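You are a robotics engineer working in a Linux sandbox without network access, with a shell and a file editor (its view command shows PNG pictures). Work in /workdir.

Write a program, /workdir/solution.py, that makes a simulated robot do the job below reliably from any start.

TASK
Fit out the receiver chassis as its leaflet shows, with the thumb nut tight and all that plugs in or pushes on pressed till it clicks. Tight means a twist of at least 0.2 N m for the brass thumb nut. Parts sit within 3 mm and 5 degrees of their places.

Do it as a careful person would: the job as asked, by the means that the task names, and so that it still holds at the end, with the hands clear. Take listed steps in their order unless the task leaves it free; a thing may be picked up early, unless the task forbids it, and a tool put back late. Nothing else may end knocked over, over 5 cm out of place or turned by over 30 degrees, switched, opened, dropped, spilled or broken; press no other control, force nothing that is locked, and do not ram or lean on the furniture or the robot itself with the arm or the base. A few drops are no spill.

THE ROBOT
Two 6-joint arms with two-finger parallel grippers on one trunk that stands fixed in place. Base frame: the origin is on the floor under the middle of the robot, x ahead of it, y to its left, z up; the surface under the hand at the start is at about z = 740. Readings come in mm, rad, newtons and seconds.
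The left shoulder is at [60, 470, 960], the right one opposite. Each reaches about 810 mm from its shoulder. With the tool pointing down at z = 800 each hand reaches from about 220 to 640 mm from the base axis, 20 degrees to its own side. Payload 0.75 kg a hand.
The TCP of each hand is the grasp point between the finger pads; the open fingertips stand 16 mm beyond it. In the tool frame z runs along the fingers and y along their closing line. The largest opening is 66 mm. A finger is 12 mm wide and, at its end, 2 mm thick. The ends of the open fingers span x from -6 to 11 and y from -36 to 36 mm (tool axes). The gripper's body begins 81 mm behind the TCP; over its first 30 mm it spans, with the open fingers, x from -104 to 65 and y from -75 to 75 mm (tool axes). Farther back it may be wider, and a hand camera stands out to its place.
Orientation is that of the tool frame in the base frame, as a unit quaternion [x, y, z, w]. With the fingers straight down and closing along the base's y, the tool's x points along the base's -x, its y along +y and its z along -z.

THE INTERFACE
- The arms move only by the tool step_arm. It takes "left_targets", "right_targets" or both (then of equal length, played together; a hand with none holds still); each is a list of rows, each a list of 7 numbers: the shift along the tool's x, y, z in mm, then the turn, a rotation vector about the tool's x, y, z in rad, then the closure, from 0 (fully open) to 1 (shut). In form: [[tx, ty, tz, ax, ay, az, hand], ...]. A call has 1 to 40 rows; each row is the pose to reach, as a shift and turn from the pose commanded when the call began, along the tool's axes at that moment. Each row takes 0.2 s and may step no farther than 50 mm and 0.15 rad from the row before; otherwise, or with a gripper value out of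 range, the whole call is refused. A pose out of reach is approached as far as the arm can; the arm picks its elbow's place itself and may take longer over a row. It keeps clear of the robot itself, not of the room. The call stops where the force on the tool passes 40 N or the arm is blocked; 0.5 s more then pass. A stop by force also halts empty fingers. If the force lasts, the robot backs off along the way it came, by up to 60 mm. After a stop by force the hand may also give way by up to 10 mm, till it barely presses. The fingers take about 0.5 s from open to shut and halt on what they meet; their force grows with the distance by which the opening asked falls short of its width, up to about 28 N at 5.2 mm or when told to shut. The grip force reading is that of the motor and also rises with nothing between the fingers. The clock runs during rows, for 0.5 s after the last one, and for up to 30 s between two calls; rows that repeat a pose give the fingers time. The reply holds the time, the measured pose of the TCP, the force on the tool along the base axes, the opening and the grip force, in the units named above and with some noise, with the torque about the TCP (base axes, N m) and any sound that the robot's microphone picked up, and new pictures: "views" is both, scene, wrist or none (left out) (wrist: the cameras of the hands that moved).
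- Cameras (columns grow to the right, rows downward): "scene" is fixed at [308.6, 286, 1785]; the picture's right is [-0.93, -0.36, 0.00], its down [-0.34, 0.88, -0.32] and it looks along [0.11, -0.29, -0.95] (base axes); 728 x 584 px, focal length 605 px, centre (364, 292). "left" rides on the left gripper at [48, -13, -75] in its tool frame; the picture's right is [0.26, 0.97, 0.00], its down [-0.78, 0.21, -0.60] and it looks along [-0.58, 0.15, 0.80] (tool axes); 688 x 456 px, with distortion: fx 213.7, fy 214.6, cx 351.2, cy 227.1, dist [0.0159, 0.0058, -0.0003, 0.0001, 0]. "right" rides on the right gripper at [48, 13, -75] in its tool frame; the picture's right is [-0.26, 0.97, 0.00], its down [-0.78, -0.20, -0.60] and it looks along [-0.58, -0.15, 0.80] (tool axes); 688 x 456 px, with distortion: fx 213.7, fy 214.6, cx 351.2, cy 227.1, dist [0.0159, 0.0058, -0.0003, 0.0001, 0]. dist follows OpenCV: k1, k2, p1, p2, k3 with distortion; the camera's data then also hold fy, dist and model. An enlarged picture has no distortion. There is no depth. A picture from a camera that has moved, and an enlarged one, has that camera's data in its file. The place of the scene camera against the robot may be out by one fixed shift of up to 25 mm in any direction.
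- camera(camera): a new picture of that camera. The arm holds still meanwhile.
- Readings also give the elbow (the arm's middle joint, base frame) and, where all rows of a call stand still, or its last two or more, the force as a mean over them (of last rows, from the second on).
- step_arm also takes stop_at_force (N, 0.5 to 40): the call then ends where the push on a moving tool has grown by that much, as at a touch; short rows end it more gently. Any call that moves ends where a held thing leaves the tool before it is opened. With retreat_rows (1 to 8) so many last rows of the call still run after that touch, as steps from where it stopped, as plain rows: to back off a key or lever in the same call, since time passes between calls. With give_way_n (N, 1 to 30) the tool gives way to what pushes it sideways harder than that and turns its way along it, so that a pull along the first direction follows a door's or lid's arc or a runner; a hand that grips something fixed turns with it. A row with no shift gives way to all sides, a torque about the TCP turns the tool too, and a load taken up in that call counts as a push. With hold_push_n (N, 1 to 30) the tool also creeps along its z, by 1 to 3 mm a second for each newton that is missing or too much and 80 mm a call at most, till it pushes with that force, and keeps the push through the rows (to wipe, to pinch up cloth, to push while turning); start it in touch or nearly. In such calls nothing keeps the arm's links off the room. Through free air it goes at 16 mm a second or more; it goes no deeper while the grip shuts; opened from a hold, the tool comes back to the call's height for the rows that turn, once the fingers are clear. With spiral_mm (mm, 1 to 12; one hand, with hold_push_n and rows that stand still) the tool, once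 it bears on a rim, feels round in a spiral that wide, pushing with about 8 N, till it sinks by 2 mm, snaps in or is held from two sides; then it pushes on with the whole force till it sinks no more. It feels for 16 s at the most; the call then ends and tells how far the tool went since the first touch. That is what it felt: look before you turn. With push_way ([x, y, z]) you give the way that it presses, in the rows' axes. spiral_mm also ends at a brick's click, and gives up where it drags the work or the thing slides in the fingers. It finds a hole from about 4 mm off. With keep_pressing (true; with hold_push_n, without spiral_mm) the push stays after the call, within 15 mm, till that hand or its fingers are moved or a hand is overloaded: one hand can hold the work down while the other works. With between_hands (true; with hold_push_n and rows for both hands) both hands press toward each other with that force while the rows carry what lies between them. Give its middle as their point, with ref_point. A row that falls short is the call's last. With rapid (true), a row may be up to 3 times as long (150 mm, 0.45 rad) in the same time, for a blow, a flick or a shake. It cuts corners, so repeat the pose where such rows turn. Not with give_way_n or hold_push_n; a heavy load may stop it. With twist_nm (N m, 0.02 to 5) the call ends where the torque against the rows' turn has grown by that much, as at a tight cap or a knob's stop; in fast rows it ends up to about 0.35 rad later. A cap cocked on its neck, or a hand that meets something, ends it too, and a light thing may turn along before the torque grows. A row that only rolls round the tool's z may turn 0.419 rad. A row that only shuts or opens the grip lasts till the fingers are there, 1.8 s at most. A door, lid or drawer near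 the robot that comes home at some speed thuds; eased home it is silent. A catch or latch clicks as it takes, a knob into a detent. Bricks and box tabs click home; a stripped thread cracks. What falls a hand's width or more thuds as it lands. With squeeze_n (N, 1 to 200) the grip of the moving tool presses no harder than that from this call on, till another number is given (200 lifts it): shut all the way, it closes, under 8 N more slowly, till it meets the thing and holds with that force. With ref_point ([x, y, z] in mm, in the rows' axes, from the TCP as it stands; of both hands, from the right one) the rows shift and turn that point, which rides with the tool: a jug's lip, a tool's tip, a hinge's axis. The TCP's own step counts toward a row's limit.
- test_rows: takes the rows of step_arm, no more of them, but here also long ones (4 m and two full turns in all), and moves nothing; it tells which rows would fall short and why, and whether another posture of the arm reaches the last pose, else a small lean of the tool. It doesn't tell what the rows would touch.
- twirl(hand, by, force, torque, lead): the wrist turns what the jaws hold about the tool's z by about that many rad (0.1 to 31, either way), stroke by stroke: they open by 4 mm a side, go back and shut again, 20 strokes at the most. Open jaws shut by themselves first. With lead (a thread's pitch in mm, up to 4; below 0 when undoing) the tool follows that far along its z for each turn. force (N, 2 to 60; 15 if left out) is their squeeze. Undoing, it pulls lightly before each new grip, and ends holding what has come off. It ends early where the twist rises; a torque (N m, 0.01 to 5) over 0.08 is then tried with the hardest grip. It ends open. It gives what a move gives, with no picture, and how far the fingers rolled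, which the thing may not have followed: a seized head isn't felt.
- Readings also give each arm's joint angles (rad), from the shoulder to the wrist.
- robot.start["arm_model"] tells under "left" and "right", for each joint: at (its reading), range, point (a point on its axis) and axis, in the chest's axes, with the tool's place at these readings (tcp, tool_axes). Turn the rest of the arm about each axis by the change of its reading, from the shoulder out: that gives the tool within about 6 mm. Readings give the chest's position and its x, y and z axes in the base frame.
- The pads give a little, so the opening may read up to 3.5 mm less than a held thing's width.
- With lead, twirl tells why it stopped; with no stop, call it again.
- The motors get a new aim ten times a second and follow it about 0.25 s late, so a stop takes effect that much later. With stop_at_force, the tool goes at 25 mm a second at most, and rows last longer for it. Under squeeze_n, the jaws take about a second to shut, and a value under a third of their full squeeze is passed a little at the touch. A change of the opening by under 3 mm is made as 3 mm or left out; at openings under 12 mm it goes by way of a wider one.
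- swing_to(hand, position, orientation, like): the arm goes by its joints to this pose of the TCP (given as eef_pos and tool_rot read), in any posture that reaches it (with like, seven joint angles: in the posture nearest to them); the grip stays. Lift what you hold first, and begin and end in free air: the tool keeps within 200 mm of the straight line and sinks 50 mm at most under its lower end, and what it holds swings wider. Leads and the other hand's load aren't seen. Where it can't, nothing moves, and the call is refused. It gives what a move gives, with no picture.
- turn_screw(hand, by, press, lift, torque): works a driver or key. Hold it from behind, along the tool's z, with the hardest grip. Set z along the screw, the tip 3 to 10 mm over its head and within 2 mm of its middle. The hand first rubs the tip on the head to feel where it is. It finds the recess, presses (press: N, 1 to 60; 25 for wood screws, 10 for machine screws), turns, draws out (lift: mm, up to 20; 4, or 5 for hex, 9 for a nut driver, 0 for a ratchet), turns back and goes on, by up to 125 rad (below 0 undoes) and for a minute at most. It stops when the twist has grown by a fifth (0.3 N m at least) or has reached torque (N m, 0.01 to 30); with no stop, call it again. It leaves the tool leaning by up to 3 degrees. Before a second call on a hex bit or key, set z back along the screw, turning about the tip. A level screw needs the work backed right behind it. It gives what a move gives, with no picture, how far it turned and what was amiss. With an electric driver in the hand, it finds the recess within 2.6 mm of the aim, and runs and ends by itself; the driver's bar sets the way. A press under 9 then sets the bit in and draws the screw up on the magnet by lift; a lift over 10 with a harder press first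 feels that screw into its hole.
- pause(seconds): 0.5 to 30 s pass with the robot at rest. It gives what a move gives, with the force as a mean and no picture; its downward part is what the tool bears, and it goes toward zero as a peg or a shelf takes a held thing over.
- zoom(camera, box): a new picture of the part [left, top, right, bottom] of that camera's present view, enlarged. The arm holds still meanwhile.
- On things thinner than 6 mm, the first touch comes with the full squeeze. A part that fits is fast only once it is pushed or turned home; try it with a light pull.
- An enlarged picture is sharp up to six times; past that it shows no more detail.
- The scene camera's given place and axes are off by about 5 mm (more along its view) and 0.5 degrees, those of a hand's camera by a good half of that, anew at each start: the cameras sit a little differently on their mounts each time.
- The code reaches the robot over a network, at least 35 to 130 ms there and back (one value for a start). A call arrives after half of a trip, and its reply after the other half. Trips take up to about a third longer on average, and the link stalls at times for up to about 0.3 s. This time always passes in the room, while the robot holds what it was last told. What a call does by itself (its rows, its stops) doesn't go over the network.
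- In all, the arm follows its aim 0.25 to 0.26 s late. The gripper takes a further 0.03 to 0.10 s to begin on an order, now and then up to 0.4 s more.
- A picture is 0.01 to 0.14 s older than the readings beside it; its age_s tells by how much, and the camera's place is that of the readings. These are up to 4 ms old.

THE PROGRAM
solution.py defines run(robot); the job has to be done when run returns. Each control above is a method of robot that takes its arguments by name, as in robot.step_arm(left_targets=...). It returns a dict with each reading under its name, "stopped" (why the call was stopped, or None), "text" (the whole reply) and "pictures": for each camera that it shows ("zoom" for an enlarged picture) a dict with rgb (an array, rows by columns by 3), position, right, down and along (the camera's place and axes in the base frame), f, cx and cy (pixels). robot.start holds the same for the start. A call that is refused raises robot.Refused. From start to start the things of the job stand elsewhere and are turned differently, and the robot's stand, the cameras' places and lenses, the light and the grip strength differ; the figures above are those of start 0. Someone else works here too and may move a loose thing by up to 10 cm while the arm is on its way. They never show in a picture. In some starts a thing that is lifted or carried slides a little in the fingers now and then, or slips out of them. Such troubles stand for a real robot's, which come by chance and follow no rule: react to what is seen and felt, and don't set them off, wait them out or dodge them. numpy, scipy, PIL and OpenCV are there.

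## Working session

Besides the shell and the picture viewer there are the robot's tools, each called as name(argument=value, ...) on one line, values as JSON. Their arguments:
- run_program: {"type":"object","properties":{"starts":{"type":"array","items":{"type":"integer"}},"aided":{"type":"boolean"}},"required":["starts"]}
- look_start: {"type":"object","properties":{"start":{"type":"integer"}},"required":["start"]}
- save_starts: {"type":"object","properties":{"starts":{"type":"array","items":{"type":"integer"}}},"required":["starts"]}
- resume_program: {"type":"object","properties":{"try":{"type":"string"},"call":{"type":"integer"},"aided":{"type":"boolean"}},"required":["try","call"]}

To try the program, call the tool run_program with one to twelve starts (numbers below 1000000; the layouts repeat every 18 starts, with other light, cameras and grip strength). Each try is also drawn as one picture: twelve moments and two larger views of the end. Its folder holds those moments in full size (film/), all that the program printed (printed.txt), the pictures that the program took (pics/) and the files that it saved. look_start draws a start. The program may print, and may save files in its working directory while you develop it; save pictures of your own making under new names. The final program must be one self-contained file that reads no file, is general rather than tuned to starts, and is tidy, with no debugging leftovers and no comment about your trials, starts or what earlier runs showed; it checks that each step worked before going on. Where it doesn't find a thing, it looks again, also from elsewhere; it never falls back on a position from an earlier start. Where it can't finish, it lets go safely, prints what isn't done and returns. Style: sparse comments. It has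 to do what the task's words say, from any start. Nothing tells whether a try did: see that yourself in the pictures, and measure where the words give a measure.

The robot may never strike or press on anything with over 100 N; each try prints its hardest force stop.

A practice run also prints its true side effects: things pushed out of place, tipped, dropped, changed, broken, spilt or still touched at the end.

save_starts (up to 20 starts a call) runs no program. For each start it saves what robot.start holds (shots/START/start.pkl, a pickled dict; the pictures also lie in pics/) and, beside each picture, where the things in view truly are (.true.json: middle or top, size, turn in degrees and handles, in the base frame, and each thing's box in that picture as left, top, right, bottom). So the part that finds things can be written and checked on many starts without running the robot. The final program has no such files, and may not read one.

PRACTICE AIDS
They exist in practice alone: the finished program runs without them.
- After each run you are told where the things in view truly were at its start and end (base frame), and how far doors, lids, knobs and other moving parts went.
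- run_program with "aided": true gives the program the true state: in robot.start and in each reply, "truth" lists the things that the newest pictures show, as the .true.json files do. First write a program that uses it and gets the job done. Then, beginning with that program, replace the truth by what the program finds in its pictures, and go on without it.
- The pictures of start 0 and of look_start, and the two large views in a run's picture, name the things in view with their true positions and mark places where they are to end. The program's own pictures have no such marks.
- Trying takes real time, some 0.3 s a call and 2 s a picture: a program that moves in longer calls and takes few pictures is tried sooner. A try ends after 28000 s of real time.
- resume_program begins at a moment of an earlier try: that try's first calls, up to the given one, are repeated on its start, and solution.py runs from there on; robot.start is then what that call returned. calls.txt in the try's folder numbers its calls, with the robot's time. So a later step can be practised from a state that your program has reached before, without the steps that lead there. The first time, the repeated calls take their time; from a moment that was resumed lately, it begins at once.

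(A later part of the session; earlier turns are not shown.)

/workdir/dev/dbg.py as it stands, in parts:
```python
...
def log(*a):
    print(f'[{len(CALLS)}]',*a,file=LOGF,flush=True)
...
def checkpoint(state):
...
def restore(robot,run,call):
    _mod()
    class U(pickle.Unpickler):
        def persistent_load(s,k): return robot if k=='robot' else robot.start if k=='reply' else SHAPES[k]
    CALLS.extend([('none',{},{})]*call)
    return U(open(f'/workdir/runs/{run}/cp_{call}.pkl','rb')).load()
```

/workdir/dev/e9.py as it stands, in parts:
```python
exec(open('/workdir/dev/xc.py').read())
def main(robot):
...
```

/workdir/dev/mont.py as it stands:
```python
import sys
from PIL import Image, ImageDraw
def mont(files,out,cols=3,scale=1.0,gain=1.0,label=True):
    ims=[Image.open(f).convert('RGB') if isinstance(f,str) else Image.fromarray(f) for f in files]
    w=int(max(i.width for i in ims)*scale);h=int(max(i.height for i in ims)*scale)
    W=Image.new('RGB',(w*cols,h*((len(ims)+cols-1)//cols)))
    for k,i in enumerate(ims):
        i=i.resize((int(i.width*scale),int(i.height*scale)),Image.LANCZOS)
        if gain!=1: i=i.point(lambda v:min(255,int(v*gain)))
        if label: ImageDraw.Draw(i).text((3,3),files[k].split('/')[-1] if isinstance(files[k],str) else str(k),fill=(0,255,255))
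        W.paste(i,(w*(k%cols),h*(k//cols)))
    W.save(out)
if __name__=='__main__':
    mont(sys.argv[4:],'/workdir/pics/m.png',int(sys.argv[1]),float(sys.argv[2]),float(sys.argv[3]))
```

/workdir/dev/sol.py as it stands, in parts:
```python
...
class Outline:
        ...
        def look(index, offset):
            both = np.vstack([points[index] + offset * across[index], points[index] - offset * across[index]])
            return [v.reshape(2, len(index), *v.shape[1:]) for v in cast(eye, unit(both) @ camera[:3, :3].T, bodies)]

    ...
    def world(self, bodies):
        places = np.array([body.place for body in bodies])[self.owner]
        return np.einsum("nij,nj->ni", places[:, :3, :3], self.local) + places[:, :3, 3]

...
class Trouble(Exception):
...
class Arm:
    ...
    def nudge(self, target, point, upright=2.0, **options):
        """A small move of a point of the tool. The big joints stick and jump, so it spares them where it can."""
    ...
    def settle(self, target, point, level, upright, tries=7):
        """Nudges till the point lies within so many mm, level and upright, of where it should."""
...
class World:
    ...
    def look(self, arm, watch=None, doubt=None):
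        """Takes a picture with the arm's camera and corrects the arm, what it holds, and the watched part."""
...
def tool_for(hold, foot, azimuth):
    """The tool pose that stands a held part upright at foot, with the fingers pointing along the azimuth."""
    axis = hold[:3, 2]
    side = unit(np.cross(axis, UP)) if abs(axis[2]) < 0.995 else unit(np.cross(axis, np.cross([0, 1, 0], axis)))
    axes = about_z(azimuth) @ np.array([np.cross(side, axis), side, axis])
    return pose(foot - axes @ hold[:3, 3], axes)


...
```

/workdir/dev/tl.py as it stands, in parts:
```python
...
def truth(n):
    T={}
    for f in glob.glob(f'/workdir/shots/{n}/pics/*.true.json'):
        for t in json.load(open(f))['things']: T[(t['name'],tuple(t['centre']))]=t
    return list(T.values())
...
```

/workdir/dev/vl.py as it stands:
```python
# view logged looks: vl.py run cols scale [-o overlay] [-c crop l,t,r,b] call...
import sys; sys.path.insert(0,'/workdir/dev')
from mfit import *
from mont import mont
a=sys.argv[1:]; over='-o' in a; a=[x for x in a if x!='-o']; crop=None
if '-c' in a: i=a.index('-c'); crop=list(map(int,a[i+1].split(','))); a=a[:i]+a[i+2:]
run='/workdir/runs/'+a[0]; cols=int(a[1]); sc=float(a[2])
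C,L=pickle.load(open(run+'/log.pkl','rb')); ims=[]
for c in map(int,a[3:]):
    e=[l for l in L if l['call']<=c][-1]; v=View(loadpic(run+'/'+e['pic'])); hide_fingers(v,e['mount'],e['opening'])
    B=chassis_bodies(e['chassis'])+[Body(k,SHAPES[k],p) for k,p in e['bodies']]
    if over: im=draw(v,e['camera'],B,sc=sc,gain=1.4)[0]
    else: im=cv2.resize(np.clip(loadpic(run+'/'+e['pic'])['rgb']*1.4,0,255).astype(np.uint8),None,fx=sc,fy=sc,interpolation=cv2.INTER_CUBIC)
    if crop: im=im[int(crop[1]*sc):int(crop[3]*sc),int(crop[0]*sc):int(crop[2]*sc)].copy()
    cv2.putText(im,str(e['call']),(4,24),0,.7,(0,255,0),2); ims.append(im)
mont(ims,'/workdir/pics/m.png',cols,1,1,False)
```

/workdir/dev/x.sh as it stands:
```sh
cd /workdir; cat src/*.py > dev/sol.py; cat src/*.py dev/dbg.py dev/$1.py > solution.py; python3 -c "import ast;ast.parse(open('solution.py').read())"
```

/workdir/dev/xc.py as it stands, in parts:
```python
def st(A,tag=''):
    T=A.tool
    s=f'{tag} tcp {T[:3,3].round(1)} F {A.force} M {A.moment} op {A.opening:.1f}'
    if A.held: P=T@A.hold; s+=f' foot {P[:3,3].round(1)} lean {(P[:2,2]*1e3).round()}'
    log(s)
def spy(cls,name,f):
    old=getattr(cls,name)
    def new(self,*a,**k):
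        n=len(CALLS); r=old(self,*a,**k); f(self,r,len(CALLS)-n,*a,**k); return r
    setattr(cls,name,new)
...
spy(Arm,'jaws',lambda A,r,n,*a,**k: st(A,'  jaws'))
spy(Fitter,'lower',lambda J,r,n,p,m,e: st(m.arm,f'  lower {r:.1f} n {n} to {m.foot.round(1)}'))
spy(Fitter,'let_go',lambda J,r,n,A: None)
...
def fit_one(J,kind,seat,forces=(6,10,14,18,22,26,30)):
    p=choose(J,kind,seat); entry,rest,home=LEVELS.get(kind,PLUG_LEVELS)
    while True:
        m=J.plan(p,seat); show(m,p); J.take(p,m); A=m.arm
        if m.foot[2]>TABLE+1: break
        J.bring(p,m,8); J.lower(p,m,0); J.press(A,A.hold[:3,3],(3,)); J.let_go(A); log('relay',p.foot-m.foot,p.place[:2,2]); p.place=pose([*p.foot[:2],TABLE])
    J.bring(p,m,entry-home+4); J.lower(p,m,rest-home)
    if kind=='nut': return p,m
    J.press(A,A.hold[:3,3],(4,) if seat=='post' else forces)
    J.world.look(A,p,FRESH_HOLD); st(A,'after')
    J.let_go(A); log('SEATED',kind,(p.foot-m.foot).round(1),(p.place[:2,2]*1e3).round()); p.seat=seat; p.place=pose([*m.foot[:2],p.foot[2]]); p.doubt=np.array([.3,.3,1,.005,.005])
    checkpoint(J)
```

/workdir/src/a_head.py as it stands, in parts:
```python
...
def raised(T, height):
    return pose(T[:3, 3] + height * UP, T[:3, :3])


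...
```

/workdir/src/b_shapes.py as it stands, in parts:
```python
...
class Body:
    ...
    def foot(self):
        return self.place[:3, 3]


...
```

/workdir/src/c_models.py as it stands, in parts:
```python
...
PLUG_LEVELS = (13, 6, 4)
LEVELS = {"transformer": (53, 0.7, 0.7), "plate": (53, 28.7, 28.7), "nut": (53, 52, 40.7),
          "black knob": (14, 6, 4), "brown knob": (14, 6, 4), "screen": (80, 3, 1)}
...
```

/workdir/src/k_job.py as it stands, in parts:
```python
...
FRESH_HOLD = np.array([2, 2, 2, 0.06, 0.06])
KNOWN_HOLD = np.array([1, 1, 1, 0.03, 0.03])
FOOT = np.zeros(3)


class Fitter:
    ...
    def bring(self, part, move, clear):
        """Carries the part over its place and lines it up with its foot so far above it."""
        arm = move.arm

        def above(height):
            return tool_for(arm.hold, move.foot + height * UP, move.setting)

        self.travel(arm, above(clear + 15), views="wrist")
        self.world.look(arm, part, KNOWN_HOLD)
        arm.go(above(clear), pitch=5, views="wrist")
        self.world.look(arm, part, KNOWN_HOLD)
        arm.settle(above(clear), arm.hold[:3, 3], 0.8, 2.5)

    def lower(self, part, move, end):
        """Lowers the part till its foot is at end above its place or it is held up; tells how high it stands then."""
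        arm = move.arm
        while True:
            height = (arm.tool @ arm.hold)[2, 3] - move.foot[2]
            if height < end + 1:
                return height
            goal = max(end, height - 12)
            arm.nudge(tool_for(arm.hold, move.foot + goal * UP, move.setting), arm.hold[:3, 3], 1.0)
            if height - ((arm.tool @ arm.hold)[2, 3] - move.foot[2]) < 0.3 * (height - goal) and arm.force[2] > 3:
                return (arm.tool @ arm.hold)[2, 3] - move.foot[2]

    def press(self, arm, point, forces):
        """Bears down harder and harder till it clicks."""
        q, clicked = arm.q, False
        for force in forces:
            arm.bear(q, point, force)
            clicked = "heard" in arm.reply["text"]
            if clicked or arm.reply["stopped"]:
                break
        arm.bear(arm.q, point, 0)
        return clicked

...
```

View /workdir/pics/leaf.png

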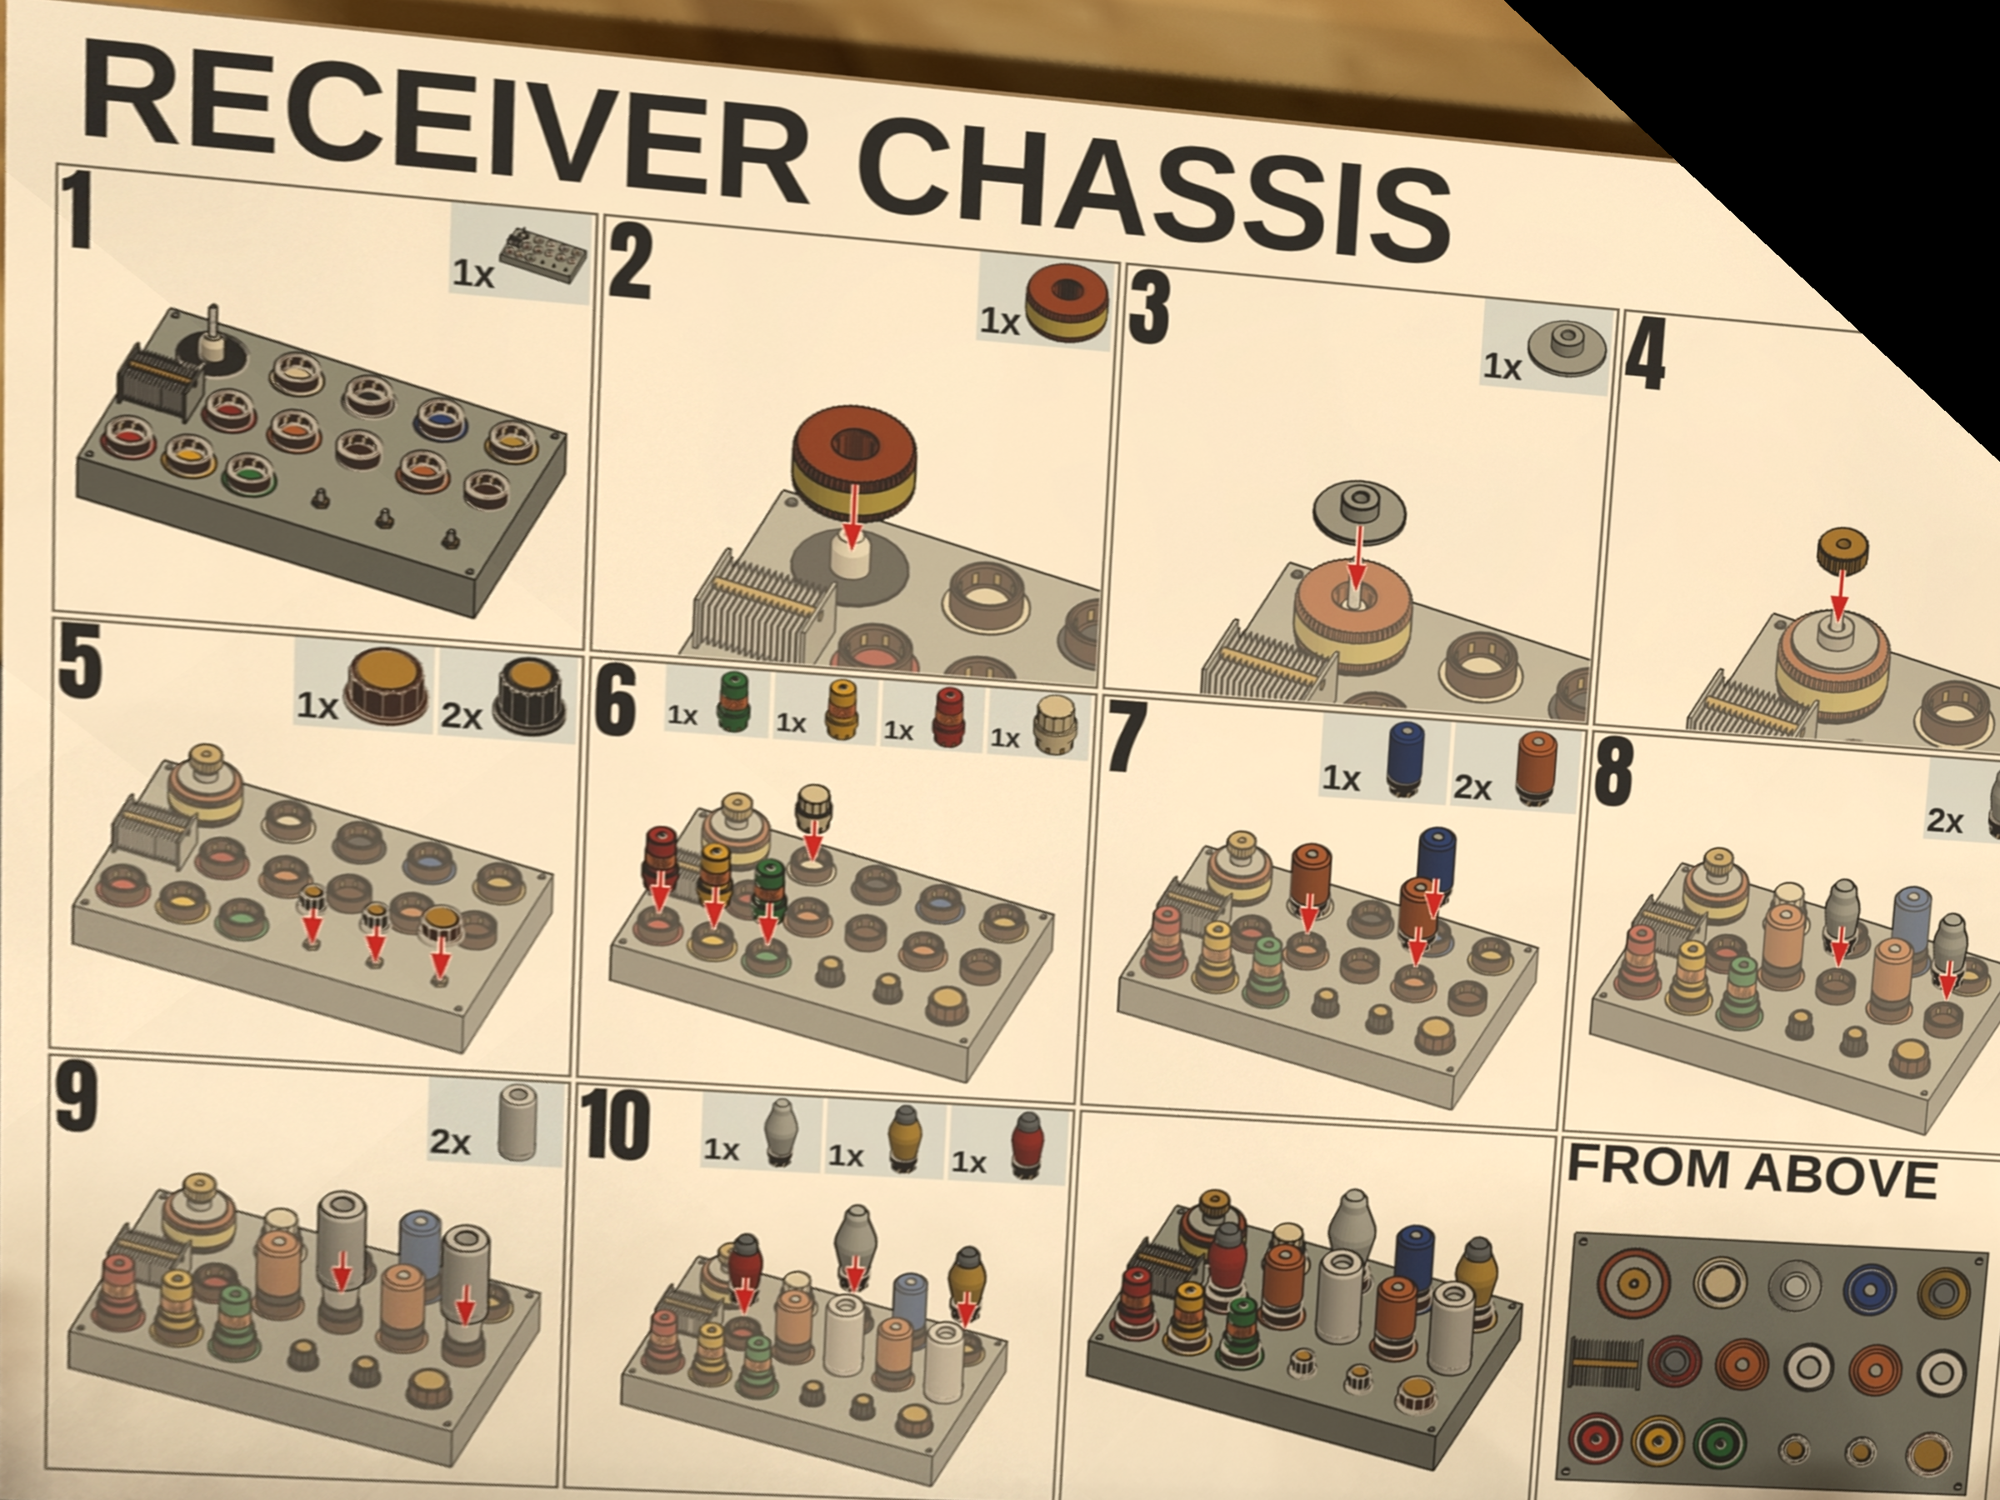

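```bash
cd /workdir; cat > /tmp/a.py <<'E'
import pickle,numpy as np
np.set_printoptions(precision=1,suppress=True,linewidth=200)
C,L=pickle.load(open('runs/018_start0/log.pkl','rb'))
for i in list(range(35,47))+list(range(56,62)):
    n,kw,r=C[i]
    if 'left_eef_pos' in r: print(i+1,n,len(kw.get('left_targets',[])),np.array(r['left_eef_pos']),np.array(r['left_ft_force']),(np.array(r['left_joint angles'])*1e3).round().astype(int),r['t'])
print(C[58][2]['text']); print(C[58][2].keys())
E
python3 /tmp/a.py; cat runs/018_start0/printed.txt; head -5 runs/018_start0/calls.txt
```

```text
36 step_arm 4 [602.  136.5 874.2] [ 0.7 -0.2 -1.9] [ 585  726    0 1206 -178  620  323] 113.2
37 step_arm 6 [602.2 135.8 863. ] [ 1.  0. -2.] [ 585  745    0 1208 -182  602  328] 115.2
38 step_arm 6 [602.8 136.8 850.5] [ 0.8 -0.5 -1.3] [ 585  768    0 1210 -194  588  351] 116.9
39 step_arm 6 [603.9 135.5 838.6] [ 0.7 -0.5 -1.6] [ 585  791    0 1210 -201  562  358] 118.7
40 step_arm 6 [601.5 137.  822.6] [-2.5  1.8 -1.8] [ 586  817    0 1210 -211  560  370] 120.5
41 step_arm 3 [602.5 136.8 818.5] [-1.8  1.2  2.5] [ 588  819    0 1232 -244  513  410] 121.6
42 step_arm 2 [602.6 136.7 818. ] [-5.8  1.6  6.3] [ 590  819    0 1236 -255  506  422] 122.6
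43 step_arm 5 [602.6 136.7 817.8] [-7.4  4.6 12.3] [ 590  817    0 1241 -262  499  429] 124.2
44 step_arm 5 [602.7 136.7 817.8] [-3.9  1.6  4.1] [ 588  817    0 1243 -255  496  417] 125.7
46 step_arm 2 [605.7 135.3 820.3] [ 3.3 -2.1 -0.5] [ 588  817    0 1243 -272  476  433] 127.1
47 step_arm 3 [604.6 136.5 849.8] [-0.2  0.7 -2.9] [ 588  764    0 1232 -239  546  407] 128.3
57 step_arm 36 [601.1 139.1 878.7] [-5.4  4.2 -0.6] [ 543  698    0 1250   31  571  -14] 155.0
58 step_arm 4 [602.8 137.9 863.7] [-6.1  3.8  0. ] [ 545  730    0 1243   31  550  -12] 156.5
59 step_arm 6 [606.2 135.  860.8] [-4.8  3.2  4.2] [ 546  742    0 1239   28  522  -12] 158.5
60 step_arm 5 [606.4 134.8 860.4] [-0.1 -0.4  7.8] [ 546  744    0 1239   24  520   -9] 160.1
61 step_arm 5 [606.3 134.8 860.6] [ 2.1 -0.5 -0.1] [ 548  744    0 1237   16  524   -2] 161.6
t: 158.5
left_eef_pos: [606.2, 135.0, 860.8]
left_tool_rot: [0.252, 0.915, -0.093, 0.3]
left_ft_force: [-4.8, 3.2, 4.2]
left_moment: [0.05, 0.12, 0.02]
left_opening: 16.4
left_grasp_force: 28.0
left_joint angles: [0.546, 0.742, 0.0, 1.239, 0.028, 0.522, -0.012]
left_elbow: [271.1, 342.2, 1141.0]
right_eef_pos: [125.0, -718.1, 1062.2]
right_tool_rot: [0.606, 0.795, -0.005, 0.007]
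right_ft_force: [0.1, 0.1, -0.7]
right_moment: [-0.01, 0.0, 0.0]
right_opening: 66.1
right_grasp_force: 0.1
right_joint angles: [-1.316, -0.351, 0.0, 1.923, 0.002, 1.552, -0.016]
right_elbow: [47.9, -423.9, 1261.9]
left joints allow a turn about the tool's z of: [2.967, -2.967]
chest position: [-0.3, 0.1, 960.1]
chest axes: [[1.0, 0.0, 0.0001], [0.0, 1.0, 0.0], [-0.0001, 0.0, 1.0]]
dict_keys(['stopped', 'text', 't', 'left_eef_pos', 'left_tool_rot', 'left_ft_force', 'left_moment', 'left_opening', 'left_grasp_force', 'left_joint angles', 'left_elbow', 'right_eef_pos', 'right_tool_rot', 'right_ft_force', 'right_moment', 'right_opening', 'right_grasp_force', 'right_joint angles', 'right_elbow', "left joints allow a turn about the tool's z of", 'chest position', 'chest axes'])
Traceback (most recent call last):
  File "solution.py", line 1371, in run
    try: main(Spy(robot))
         ~~~~^^^^^^^^^^^^
  File "solution.py", line 1396, in main
    p,m=fit_one(J,'nut','post'); checkpoint((J,p,m))
        ~~~~~~~^^^^^^^^^^^^^^^^
  File "<string>", line 25, in fit_one
  File "solution.py", line 1331, in plan
    raise Trouble(f"no arm can bring the {part.kind} to its place")
<run_path>.Trouble: no arm can bring the nut to its place
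1 5.6 s step_arm
2 11.0 s step_arm
3 11.1 s camera
4 11.1 s zoom
5 11.2 s zoom
```

```bash
cd /workdir; python3 - <<'E'
import re
s=open('src/k_job.py').read()
a=s.index('    def lower(self'); b=s.index('    def press(self')
s=s[:a]+'''    def lower(self, arm, target, end, step):
        """Lowers the part till its foot is at end above the target or it is held up; tells how high it stands then."""
        def height():
            return (arm.tool @ arm.hold - target @ arm.hold)[2, 3]

        stalls = 0
        while height() > end + 0.5 and stalls < 3:
            before = height()
            arm.nudge(raised(target, max(before - step, end - 1) - stalls), arm.hold[:3, 3], 1.0)
            stalls = stalls + 1 if height() > before - 0.5 else 0
        return height()

    def enter(self, part, move, entry, through):
        """Lines the part up and feels it into its seat, from entry above its place till through; tells where it went in."""
        arm = move.arm
        for offset in TRIES:
            target = tool_for(arm.hold, move.foot + (*offset, 0), move.setting)
            arm.settle(raised(target, entry + 3), arm.hold[:3, 3], 0.6, 1.5)
            if self.lower(arm, target, through, 2.5) < through + 1:
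                return target
            arm.nudge(raised(target, entry + 5), arm.hold[:3, 3], 1.0)
            self.world.look(arm, part, KNOWN_HOLD)
        raise Trouble(f"the {part.kind} doesn't go into its seat")

'''+s[b:]
s=s.replace('''        arm.settle(above(clear), arm.hold[:3, 3], 0.8, 2.5)
''','')
s=s.replace('FOOT = np.zeros(3)\n','TRIES = [(0, 0), (0, 0), (-1.2, 0), (1.2, 0), (0, 1.2), (0, -1.2), (0, 0), (-1.6, 1.6), (1.6, -1.6), (1.6, 1.6), (-1.6, -1.6)]\n')
open('src/k_job.py','w').write(s)
s=open('src/c_models.py').read()
s=s.replace('''"transformer": (53, 0.7, 0.7), "plate": (53, 28.7, 28.7), "nut": (53, 52, 40.7),''','''"transformer": (24, 2, 2), "plate": (53, 30, 30), "nut": (53, 52, 42),''')
open('src/c_models.py','w').write(s)
s=open('dev/xc.py').read()
s=s.replace("spy(Fitter,'lower',lambda J,r,n,p,m,e: st(m.arm,f'  lower {r:.1f} n {n} to {m.foot.round(1)}'))","spy(Fitter,'lower',lambda J,r,n,A,T,e,s: st(A,f'  lower {r:.1f} ({e}) n {n} to {(T@A.hold)[:3,3].round(1)}'))\nif os.environ.get('X') or True: spy(Arm,'nudge',lambda A,r,n,*a,**k: VERB and st(A,'    nudge'))\nVERB=False")
s=s.replace("J.bring(p,m,8); J.lower(p,m,0);","J.bring(p,m,8); J.lower(A,tool_for(A.hold,m.foot,m.setting),0,3);")
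s=s.replace("J.bring(p,m,entry-home+4); J.lower(p,m,rest-home)\n    if kind=='nut': return p,m\n","J.bring(p,m,entry-home+4)\n    if kind=='nut': return p,m\n    T=J.enter(p,m,entry-home,entry-home-4); J.lower(A,T,rest-home,4)\n")
open('dev/xc.py','w').write(s)
E
cat > dev/e10.py <<'E'
exec(open('/workdir/dev/xc.py').read())
VERB=True
def main(robot):
    J=restore(robot,'018_start0',47)
    fit_one(J,'plate','post')
    p,m=fit_one(J,'nut','post'); checkpoint((J,p,m)); A=m.arm
    T=tool_for(A.hold,m.foot,m.setting)
    A.settle(raised(T,14),A.hold[:3,3],0.6,1.5)
    J.lower(A,T,0,2); J.world.look(A,p,KNOWN_HOLD); checkpoint((J,p,m))
    J.press(A,A.hold[:3,3],(3,6)); J.world.look(A,p,FRESH_HOLD); st(A,'after')
E
sh dev/x.sh e10
cat > dev/lg.sh <<'E'
d=$(ls -d /workdir/runs/$1* | tail -1); sed 's/ sd \[[^]]*\]//; s/  */ /g; s/\[ /[/g; s/ \]/]/g' $d/log.txt; tail -n 6 $d/printed.txt
E
```

```text
(no output)
```

resume_program(try="018_start0", call=47)

```text
start 0: the program ran to its end; ended at 202 s after 42 calls; force stops 0; side effects: rx nut is still touched; picture: runs/019_start0/film.png
truly, at the start (base frame, mm): ring transformer middle [380.0, 247.0, 754.0], turned -77.0 degrees; clamping plate middle [361.0, 328.0, 746.0], turned -119.0 degrees; brass thumb nut middle [405.0, 131.0, 747.0], turned -73.0 degrees; small black knob middle [395.0, -87.0, 749.0], turned -129.0 degrees; small black knob middle [368.0, -219.0, 749.0], turned -116.0 degrees; brown tuning knob middle [398.0, -280.0, 749.0], turned -107.0 degrees; cream voltage plug middle [450.0, 277.0, 758.0], turned -56.0 degrees; red coil middle [518.0, -191.0, 769.0], turned -52.0 degrees; yellow coil middle [577.0, -276.0, 769.0], turned -33.0 degrees; green coil middle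 [496.0, -270.0, 769.0], turned 38.0 degrees; copper coil can middle [577.0, -201.0, 775.0], turned 66.0 degrees; copper coil can middle [587.0, 350.0, 775.0], turned 85.0 degrees; big blue capacitor middle [577.0, 241.0, 778.0], turned 127.0 degrees; short clear tube middle [642.0, 248.0, 778.0], turned 168.0 degrees; short clear tube middle [644.0, -218.0, 778.0], turned -155.0 degrees; silver screening can middle [704.0, -206.0, 781.0], turned -94.0 degrees
truly, at the end (base frame, mm): ring transformer middle [604.0, 135.0, 801.0], turned -23.0 degrees; clamping plate middle [604.0, 135.0, 821.0], turned -99.0 degrees; brass thumb nut middle [607.0, 133.0, 846.0], turned -101.0 degrees; small black knob middle [395.0, -87.0, 749.0], turned -129.0 degrees; small black knob middle [368.0, -219.0, 749.0], turned -116.0 degrees; brown tuning knob middle [398.0, -280.0, 749.0], turned -107.0 degrees; cream voltage plug middle [450.0, 277.0, 758.0], turned -56.0 degrees; red coil middle [518.0, -191.0, 769.0], turned -52.0 degrees; yellow coil middle [577.0, -276.0, 769.0], turned -33.0 degrees; green coil middle [496.0, -270.0, 769.0], turned 38.0 degrees; copper coil can middle [577.0, -201.0, 775.0], turned 66.0 degrees; copper coil can middle [587.0, 350.0, 775.0], turned 85.0 degrees; big blue capacitor middle [577.0, 241.0, 778.0], turned 127.0 degrees; short clear tube middle [642.0, 248.0, 778.0], turned 168.0 degrees; short clear tube middle [644.0, -218.0, 778.0], turned -155.0 degrees; silver screening can middle [704.0, -206.0, 781.0], turned -94.0 degrees
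```

```bash
cd /workdir; ls runs | tail -2; sh dev/lg.sh 019
```

```text
018_start0
019_start0
[47] ===== plate left t35 -30 +0 c24 [613.6 126.5 814.]
[49] look left ov 0.67 n 223 d [0.02 0.39 1.29] [3.62 6.87 2.8] | plate sup 0.75/68 d [-0. 0.32 -0.]
[50] nudge tcp [369.1 320.8 785.7] F [0.4 0.4 1.9] M [0.09 0.02 -0.01] op 30.4
[50] settle True 1 [1.32 0.48 -0.1 7.98 -7.06 21.29]
[51] look left ov 0.57 n 191 d [-0.25 -0.19 -0.05] [3.19 -0.71 -0.69] | plate sup 0.58/71 d [-0.35 0.24 -0.]
[52] nudge tcp [369.9 320.4 762.3] F [0.9 1. 2.1] M [0.05 0.05 0.] op 30.4
[53] nudge tcp [369.6 320.6 761.6] F [1.5 -1. 1.6] M [0.06 0.06 0.04] op 30.4
[53] settle True 2 [0.39 0.88 0.49 5.32 0.9 -11.15]
[54] jaws tcp [369.3 320.3 761.6] F [0.4 -0.9 1.4] M [0.06 0. 0.03] op 16.8
[55] look left ov 0.69 n 120 d [0.04 -0.06 -0.21] [-2.27 -0.9 -0.6] | plate sup 0.73/60 held d [-0.87 -0.49 -0.01] [24.84 0.84 0.21]
[56] look left ov 0.64 n 913 d [-0.2 0.19 -0.88] [-5.18 -3.79 -0.55] | plate sup 0.86/60 held d [-0.13 -0.17 0.2] [-9.35 -4.93 0.01]
[57] look left ov 0.62 n 925 d [-0.1 0.1 -0.06] [0.95 0.44 0.48] | plate sup 0.82/60 held d [0.06 0.01 -0.04] [-3.5 -3.81 -0.02]
[58] nudge tcp [612.6 127.4 860.9] F [-5.9 3.5 -0.6] M [-0.1 -0.03 0.02] op 16.4 foot [613.7 126.7 839.5] lean [0. -1.]
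[58] settle True 1 [-0.1 -0.17 0.48 -1.19 -0.42 -1.22]
[59] nudge tcp [613.7 126.6 858.7] F [-1.1 0.2 1.2] M [0.04 0.09 0.06] op 16.4 foot [614.9 125.8 837.3] lean [-4. 2.]
[60] nudge tcp [611.7 127.5 854.3] F [-4. 1.9 1.1] M [-0.01 -0.04 -0.02] op 16.4 foot [612.7 126.9 832.9] lean [7. -8.]
[60] lower 18.9 (19) n 2 to [613.6 126.5 814.] tcp [611.7 127.5 854.3] F [-4. 1.9 1.1] M [-0.01 -0.04 -0.02] op 16.4 foot [612.7 126.9 832.9] lean [7. -8.]
[61] nudge tcp [611.9 126.8 850.4] F [-1.5 0.4 0.2] M [0.03 0.07 -0.02] op 16.4 foot [612.9 126.1 829.] lean [7. -7.]
[62] nudge tcp [612.6 126.7 847.2] F [-2.4 1.5 1.9] M [0.07 0.12 -0.07] op 16.4 foot [613.6 126. 825.8] lean [5. -6.]
[63] nudge tcp [611.9 127.8 840.5] F [-4.8 3.3 0.8] M [-0.07 -0.05 -0.01] op 16.4 foot [612.7 127.2 819.1] lean [14. -8.]
[64] nudge tcp [612.1 126.6 836.1] F [-4.4 2.8 1.7] M [0.08 0.1 0.05] op 16.4 foot [612.9 126. 814.7] lean [14. -6.]
[65] nudge tcp [612.5 126.5 836.] F [-7.4 4.9 3.5] M [0.09 0.04 0.01] op 16.4 foot [613.4 125.9 814.6] lean [11. -7.]
[66] nudge tcp [613. 126.5 835.7] F [-7.7 4.1 6.8] M [0.2 0.14 -0.02] op 16.4 foot [613.9 125.9 814.3] lean [10. -5.]
[66] lower 0.3 (0) n 6 to [613.6 126.5 814.] tcp [613. 126.5 835.7] F [-7.7 4.1 6.8] M [0.2 0.14 -0.02] op 16.4 foot [613.9 125.9 814.3] lean [10. -5.]
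[67] bear 4 tcp [613.2 126.7 834.9] F [-4. 2.6 11.9] M [0.19 0.14 0.03] op 16.4 foot [614.2 126.2 813.5] lean [5. -9.]
[68] bear 0 tcp [613.1 126.7 835.] F [-4.9 3.1 3.3] M [0.07 0.06 -0.03] op 16.4 foot [614.1 126.2 813.5] lean [3. -12.]
[69] look left ov 0.63 n 863 d [0.23 -0.12 0.45] [0.04 -1.29 -0.04] | plate sup 0.81/54 held d [-0.06 -0.09 1.16] [5.64 27.74 0.34]
[69] after tcp [613.3 126.6 835.4] F [-4.9 3.1 3.3] M [0.07 0.06 -0.03] op 16.4 foot [614.3 126. 815.2] lean [30. -18.]
[70] jaws tcp [613.2 126.5 835.4] F [-2.3 2. 0.6] M [-0.01 -0.08 0.01] op 29.4
[71] look left ov 0.65 n 883 d [-0.23 -0.02 -0.51] [-0.32 1.92 1.05] | plate sup 0.81/65 d [-0.28 0.03 -0.25]
[71] SEATED plate [0.5 -0.5 0.9] [35. -16.]
[71] checkpoint
[71] ===== nut left t30 +40 +0 c13 [613.6 126.5 826.]
[72] look left ov 0.61 n 381 d [0.34 0.26 -0.15] [7.78 0.76 -0.64] | nut sup 0.56/67 d [-2.87 0.35 -0.]
[73] nudge tcp [411.8 124.3 787.7] F [-0.3 0.5 0.5] M [-0.05 -0.03 -0.03] op 37.4
[73] settle True 1 [-0.14 -0.98 1.11 -5.59 -13.5 -3.24]
[74] look left ov 0.57 n 273 d [0.56 0.12 -0.65] [-1.71 -0.93 1.86] | nut sup 0.30/74 d [-1.4 0.12 -0.]
[75] nudge tcp [410.1 123.7 761.2] F [-0.2 0.5 1.2] M [0.03 0.02 0.] op 37.4
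[75] settle True 1 [0.16 -0.24 1.11 -0.22 -8.87 6.64]
[76] jaws tcp [410. 123.8 761.] F [-0.4 -0.5 3.8] M [0.02 -0.04 0.01] op 23.1
[77] look left ov 0.60 n 275 d [-0.31 0.01 1.06] [-2.52 0.12 -1.17] | nut sup 0.63/39 held d [0.84 -0.27 -1.29] [-6.12 78.42 0.02]
[78] look left ov 0.64 n 958 d [-0.22 0.18 -0.3] [-3.51 -0.07 -0.6] | nut sup 0.73/40 held d [0.64 -0.47 0.26] [-3.71 -23.86 -0.02]
[79] look left ov 0.65 n 951 d [0.23 -0.27 -0.04] [1.1 -1.63 -0.23] | nut sup 0.78/41 held d [0.67 -0.16 -0.3] [1.22 -8.88 0.01]
[79] checkpoint
[80] nudge tcp [609.4 129.4 862.3] F [-5.8 2.3 0.9] M [0.01 -0.12 -0.06] op 23.1 foot [613.3 126.6 840.1] lean [3. 2.]
[80] settle True 1 [0.3 -0.06 -0.08 2.38 -2.63 1.71]
[81] nudge tcp [609. 128.7 860.6] F [-8.5 3.1 0.2] M [0.03 0.02 0.05] op 23.1 foot [612.8 125.8 838.5] lean [6. 3.]
[82] nudge tcp [610.3 128. 860.5] F [-5.6 2.7 2.1] M [0.04 0.07 0.06] op 23.1 foot [614.3 125. 838.4] lean [-1. 7.]
[83] nudge tcp [611.3 128.5 860.7] F [-4.9 3.4 4.] M [0.02 0.02 -0.03] op 23.1 foot [615.5 125.7 838.5] lean [-11. -3.]
[84] nudge tcp [611.6 128.6 860.7] F [-3.6 2.8 4.2] M [-0.01 -0.05 0.] op 23.1 foot [615.7 125.8 838.5] lean [-3. 2.]
[84] lower 12.5 (0) n 4 to [613.6 126.5 826.] tcp [611.6 128.6 860.7] F [-3.6 2.8 4.2] M [-0.01 -0.05 0.] op 23.1 foot [615.7 125.8 838.5] lean [-3. 2.]
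[85] look left ov 0.65 n 947 d [-0.18 0. 0.03] [-0.34 -0.31 0.75] | nut sup 0.84/39 held d [0.67 -0.09 -0.32] [3. -6.95 0.03]
[85] checkpoint
[86] bear 3 tcp [611.4 128.5 860.6] F [-4.2 3. 6.9] M [-0.05 -0.09 -0.02] op 23.1 foot [616.1 125.6 838.1] lean [-7. -2.]
[87] bear 6 tcp [611.9 128.1 860.] F [-2.5 1.7 10.4] M [-0.03 -0.1 -0.02] op 23.1 foot [616.7 125.2 837.5] lean [-10. 2.]
[88] bear 0 tcp [612.1 128. 860.3] F [0.7 -1.2 0.4] M [0.08 0.06 0.03] op 23.1 foot [616.9 125. 837.8] lean [-11. 2.]
[89] look left ov 0.66 n 952 d [-0.06 0.04 0.09] [0.05 -0.33 -0.15] | nut sup 0.90/39 held d [0.75 -0.27 -0.55] [20.04 26.17 0.17]
[89] after tcp [612. 128.1 860.4] F [0.7 -1.2 0.4] M [0.08 0.06 0.03] op 23.1 foot [617.6 124.8 837.4] lean [15. -18.]
```

```bash
cd /workdir; ls runs/019_start0/pics | head -30; python3 dev/vl.py 019_start0 3 3 -o -c 230,130,450,330 72 74 77 79 85 89 && cp pics/m.png pics/m1.png && python3 dev/vl.py 019_start0 3 3 -c 230,130,450,330 72 74 77 79 85 89
```

```text
061_left.json
061_left.png
064_left.json
064_left.png
066_left.json
066_left.png
071_left.json
071_left.png
072_left.json
072_left.png
074_left.json
074_left.png
087_left.json
087_left.png
089_left.json
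089_left.png
091_left.json
091_left.png
093_left.json
093_left.png
097_left.json
097_left.png
098_left.json
098_left.png
100_left.json
100_left.png
106_left.json
106_left.png
111_left.json
111_left.png
```

View /workdir/pics/m1.png

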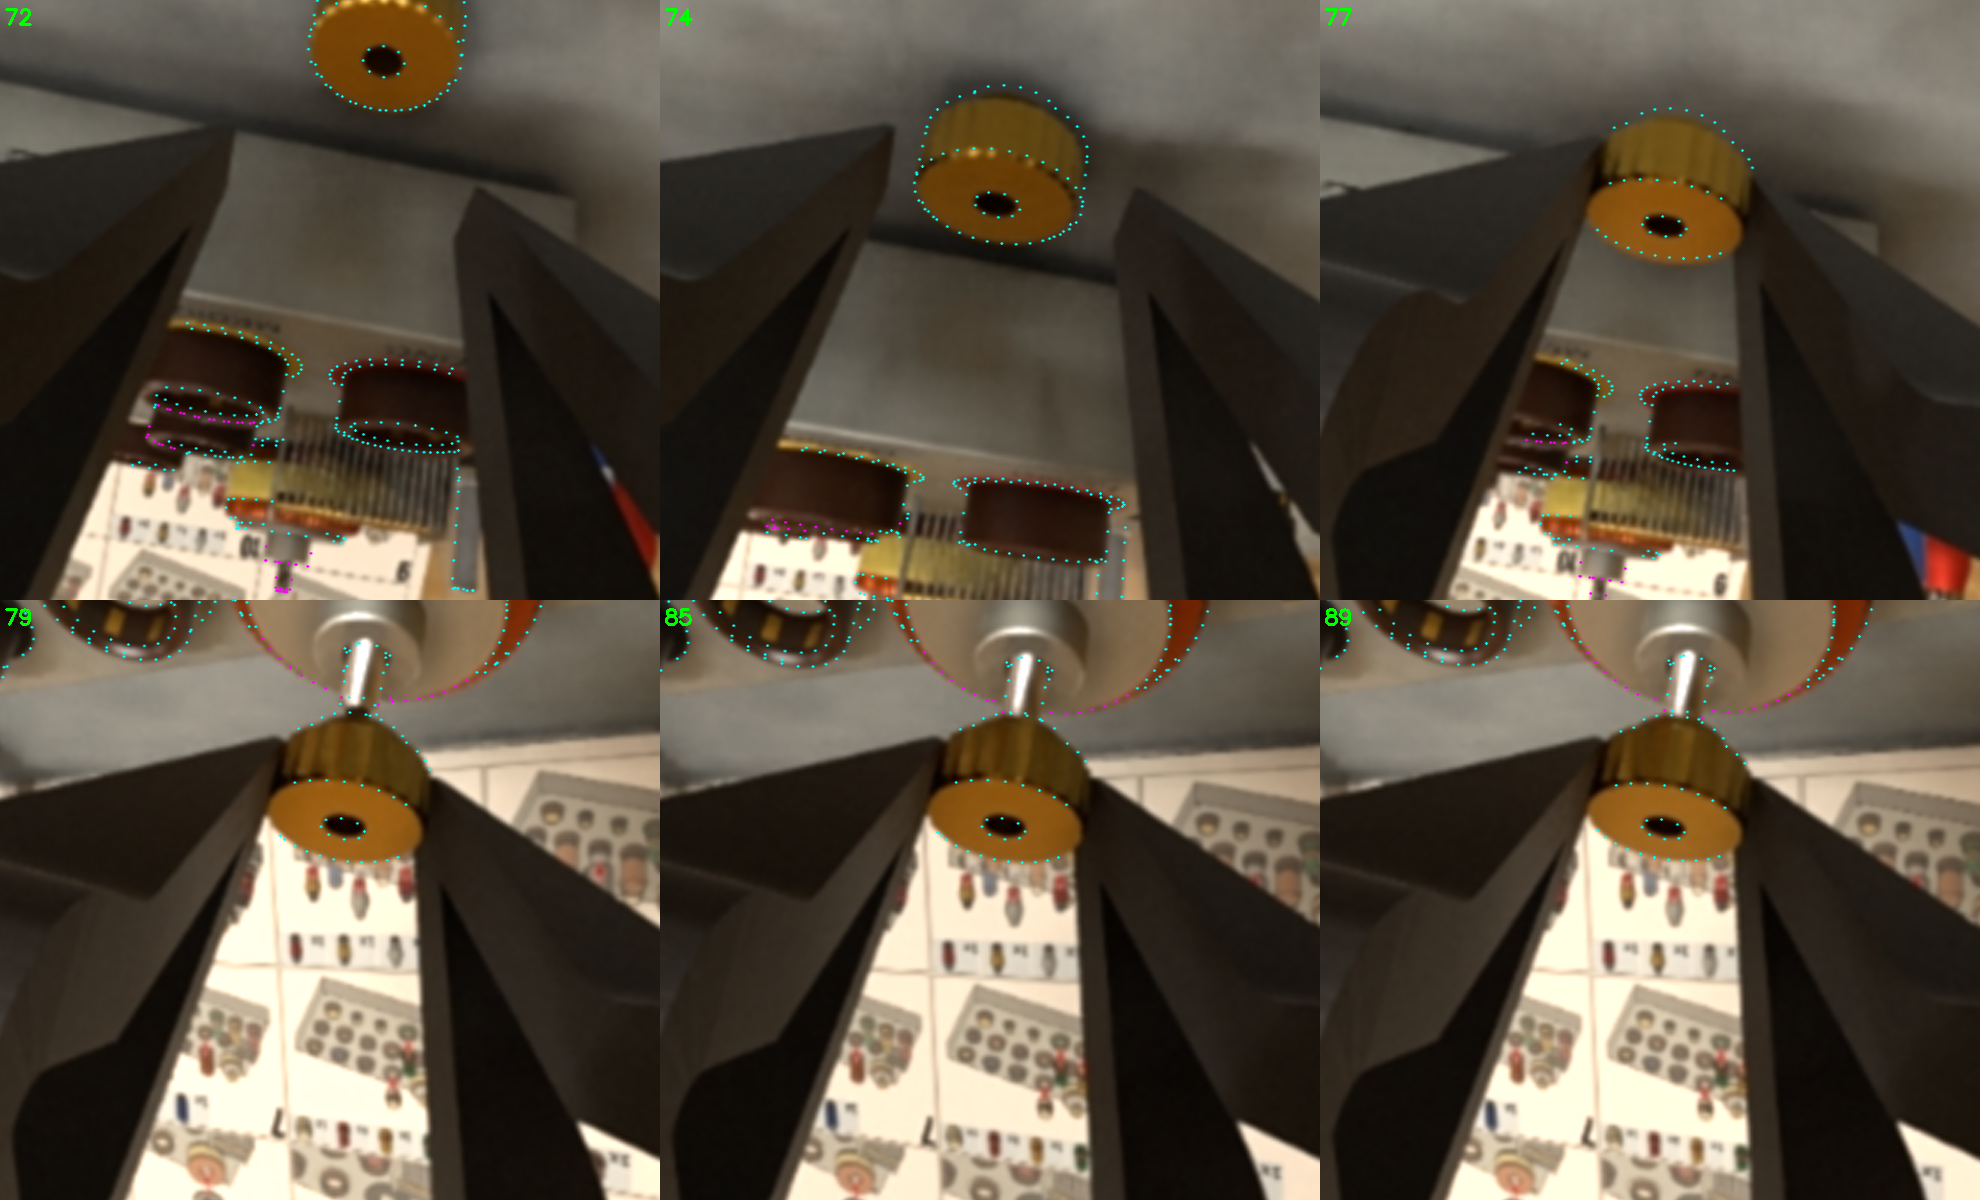

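```bash
cd /workdir; cat dev/mfit.py dev/tl.py; python3 - <<'E'
import json,glob
seen={}
for f in glob.glob('shots/*/pics/*scene*.true.json'):
    d=json.load(open(f)); d=d if isinstance(d,list) else d.get('things',d)
    for t in d:
        seen.setdefault(t['name'],set()).add((tuple(t.get('size',[])),round(t.get('middle',t.get('top'))[2],1)))
for k,v in seen.items(): print(k,list(v)[:2])
E
```

```text
# dev: bundle fit of chassis model over scene mosaics
import sys; sys.path.insert(0,'/workdir/dev')
from tl import *
from sol import *
def mview(c,scale=1):
    R=c['R']; return View(dict(rgb=c['rgb'],f=c['f'],cx=c['cx'],cy=c['cy'],position=c['position'],right=R[:,0],down=R[:,1],along=R[:,2]))
def draw(view,camera,bodies,chosen=None,sc=1,gain=1.3,spacing=5,meas=None):
    o=Outline(view,camera,bodies,range(len(bodies)) if chosen is None else chosen,spacing)
    im=np.clip(view.rgb*gain,0,255).astype(np.uint8)
    if sc!=1: im=cv2.resize(im,None,fx=sc,fy=sc,interpolation=cv2.INTER_CUBIC)
    px=view.pixels(apply(inverse(camera),o.world(bodies)))
    for p,s in zip((px+.5)*sc-.5,o.step): cv2.circle(im,(int(p[0]*16),int(p[1]*16)),12,(0,255,255) if s.any() else (255,0,255),-1,cv2.LINE_AA,4)
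    return im,px
def camfit(view,camera,bodies,chosen,reaches):
    for reach in reaches:
        o=Outline(view,camera,bodies,chosen)
        for it in range(3):
            X=o.world(bodies); P=apply(inverse(camera),X); px=view.pixels(P)
            r,w=o.measure(px,reach)
            g=np.einsum('ni,nij->nj',o.normal,view.slopes(P))@camera[:3,:3].T
            J=-np.c_[g,np.cross(X-camera[:3,3],g)]
            d=np.zeros(6)
            for k in range(5):
                W=w/(1+((r-J@d)/(reach/3))**2)**2
                d=np.linalg.solve(J.T@(J*W[:,None])+1e-6*np.eye(6),J.T@(W*r))
            camera=nudged(camera,d)
    return camera,o,r-J@d,w,g
import numpy as np, cv2, json, glob, pickle, os
from PIL import Image
def loadpic(f):
    d=json.load(open(f[:-4]+'.json')); d={k:(np.array(v) if isinstance(v,list) else v) for k,v in d.items()}
    d['rgb']=np.array(Image.open(f).convert('RGB')); return d
def axes(d):
    R=np.array([d['right'],d['down'],d['along']],float).T
    u,_,v=np.linalg.svd(R); return u@v
def mosaic(run,k=6):
    s=loadpic(sorted(glob.glob(run+'/pics/*_scene.png'))[-1])
    H,W=s['rgb'].shape[:2]
    M=cv2.resize(s['rgb'],(W*k,H*k),interpolation=cv2.INTER_CUBIC)
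    f=s['f']*k;cx=s['cx']*k;cy=s['cy']*k
    for fn in sorted(glob.glob(run+'/pics/*_zoom.png')):
        z=loadpic(fn); a=f/z['f']
        # pixel centre convention: index+0.5
        A=np.array([[a,0,cx-a*z['cx']+.5*a-.5],[0,a,cy-a*z['cy']+.5*a-.5]])
        cv2.warpAffine(z['rgb'],A,(W*k,H*k),dst=M,flags=cv2.INTER_NEAREST if abs(a-1)<2e-3 else cv2.INTER_LINEAR,borderMode=cv2.BORDER_TRANSPARENT)
    return dict(rgb=M,f=f,cx=cx,cy=cy,position=s['position'],R=axes(s))
def proj(c,P):
    d=(np.asarray(P,float)-c['position'])@c['R']
    return np.stack([c['cx']+c['f']*d[...,0]/d[...,2]-.5,c['cy']+c['f']*d[...,1]/d[...,2]-.5],-1)
def back(c,uv,z):
    uv=np.asarray(uv,float)
    d=np.stack([(uv[...,0]+.5-c['cx'])/c['f'],(uv[...,1]+.5-c['cy'])/c['f'],np.ones(uv.shape[:-1])],-1)@c['R'].T
    return c['position']+d*((z-c['position'][2])/d[...,2])[...,None]
def facing(c,p,w,h,res):
    p=np.array(p,float); a=p-c['position'];a/=np.linalg.norm(a)
    r=np.cross(a,[0,0,1.]);r/=np.linalg.norm(r);dn=np.cross(a,r)
    u,v=np.meshgrid((np.arange(int(w/res))-w/res/2)*res,(np.arange(int(h/res))-h/res/2)*res)
    m=proj(c,p+u[...,None]*r+v[...,None]*dn).astype(np.float32)
    return cv2.remap(c['rgb'],m[...,0],m[...,1],cv2.INTER_CUBIC)
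def ortho(c,x0,x1,y0,y1,z,res):
    Y,X=np.meshgrid(np.arange(y1,y0,-res),np.arange(x1,x0,-res))
    m=proj(c,np.stack([X,Y,np.full_like(X,z)],-1)).astype(np.float32)
    return cv2.remap(c['rgb'],m[...,0],m[...,1],cv2.INTER_LINEAR)
def truth(n):
    T={}
    for f in glob.glob(f'/workdir/shots/{n}/pics/*.true.json'):
        for t in json.load(open(f))['things']: T[(t['name'],tuple(t['centre']))]=t
    return list(T.values())
def save(im,f='/workdir/pics/m.png',gain=1):
    Image.fromarray(np.clip(im.astype(float)*gain,0,255).astype(np.uint8)).save(f)Traceback (most recent call last):
  File "<stdin>", line 6, in <module>
TypeError: 'NoneType' object is not subscriptable
```

```bash
cd /workdir; python3 - <<'E'
import sys; sys.path.insert(0,'dev')
from tl import *
seen={}
for n in range(18):
    for t in truth(n): seen.setdefault(t['name'],set()).add((tuple(t.get('size',[])),t['centre'][2]))
for k,v in seen.items(): print(k,list(v)[:2])
print(truth(0)[0])
E
```

```text
ring transformer [((56.0, 56.0, 28.0), 754.0)]
clamping plate [((44.0, 42.0, 12.0), 746.0)]
brass thumb nut [((25.0, 24.0, 15.0), 747.0)]
small black knob [((24.0, 23.0, 18.0), 749.0)]
brown tuning knob [((36.0, 34.0, 18.0), 749.0)]
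cream voltage plug [((30.0, 30.0, 36.0), 758.0)]
red coil [((30.0, 30.0, 58.0), 769.0)]
yellow coil [((30.0, 30.0, 58.0), 769.0)]
green coil [((30.0, 30.0, 58.0), 769.0)]
copper coil can [((34.0, 34.0, 70.0), 775.0)]
big blue capacitor [((32.0, 32.0, 76.0), 778.0)]
short clear tube [((30.0, 30.0, 76.0), 778.0)]
silver screening can [((39.0, 39.0, 83.0), 781.0)]
{'name': 'ring transformer', 'centre': [380.0, 247.0, 754.0], 'size': [56.0, 56.0, 28.0], 'yaw': -77.0, 'tilt': 0, 'foot_top_z': [740.0, 768.0], 'box': [418, 146, 459, 186]}
```

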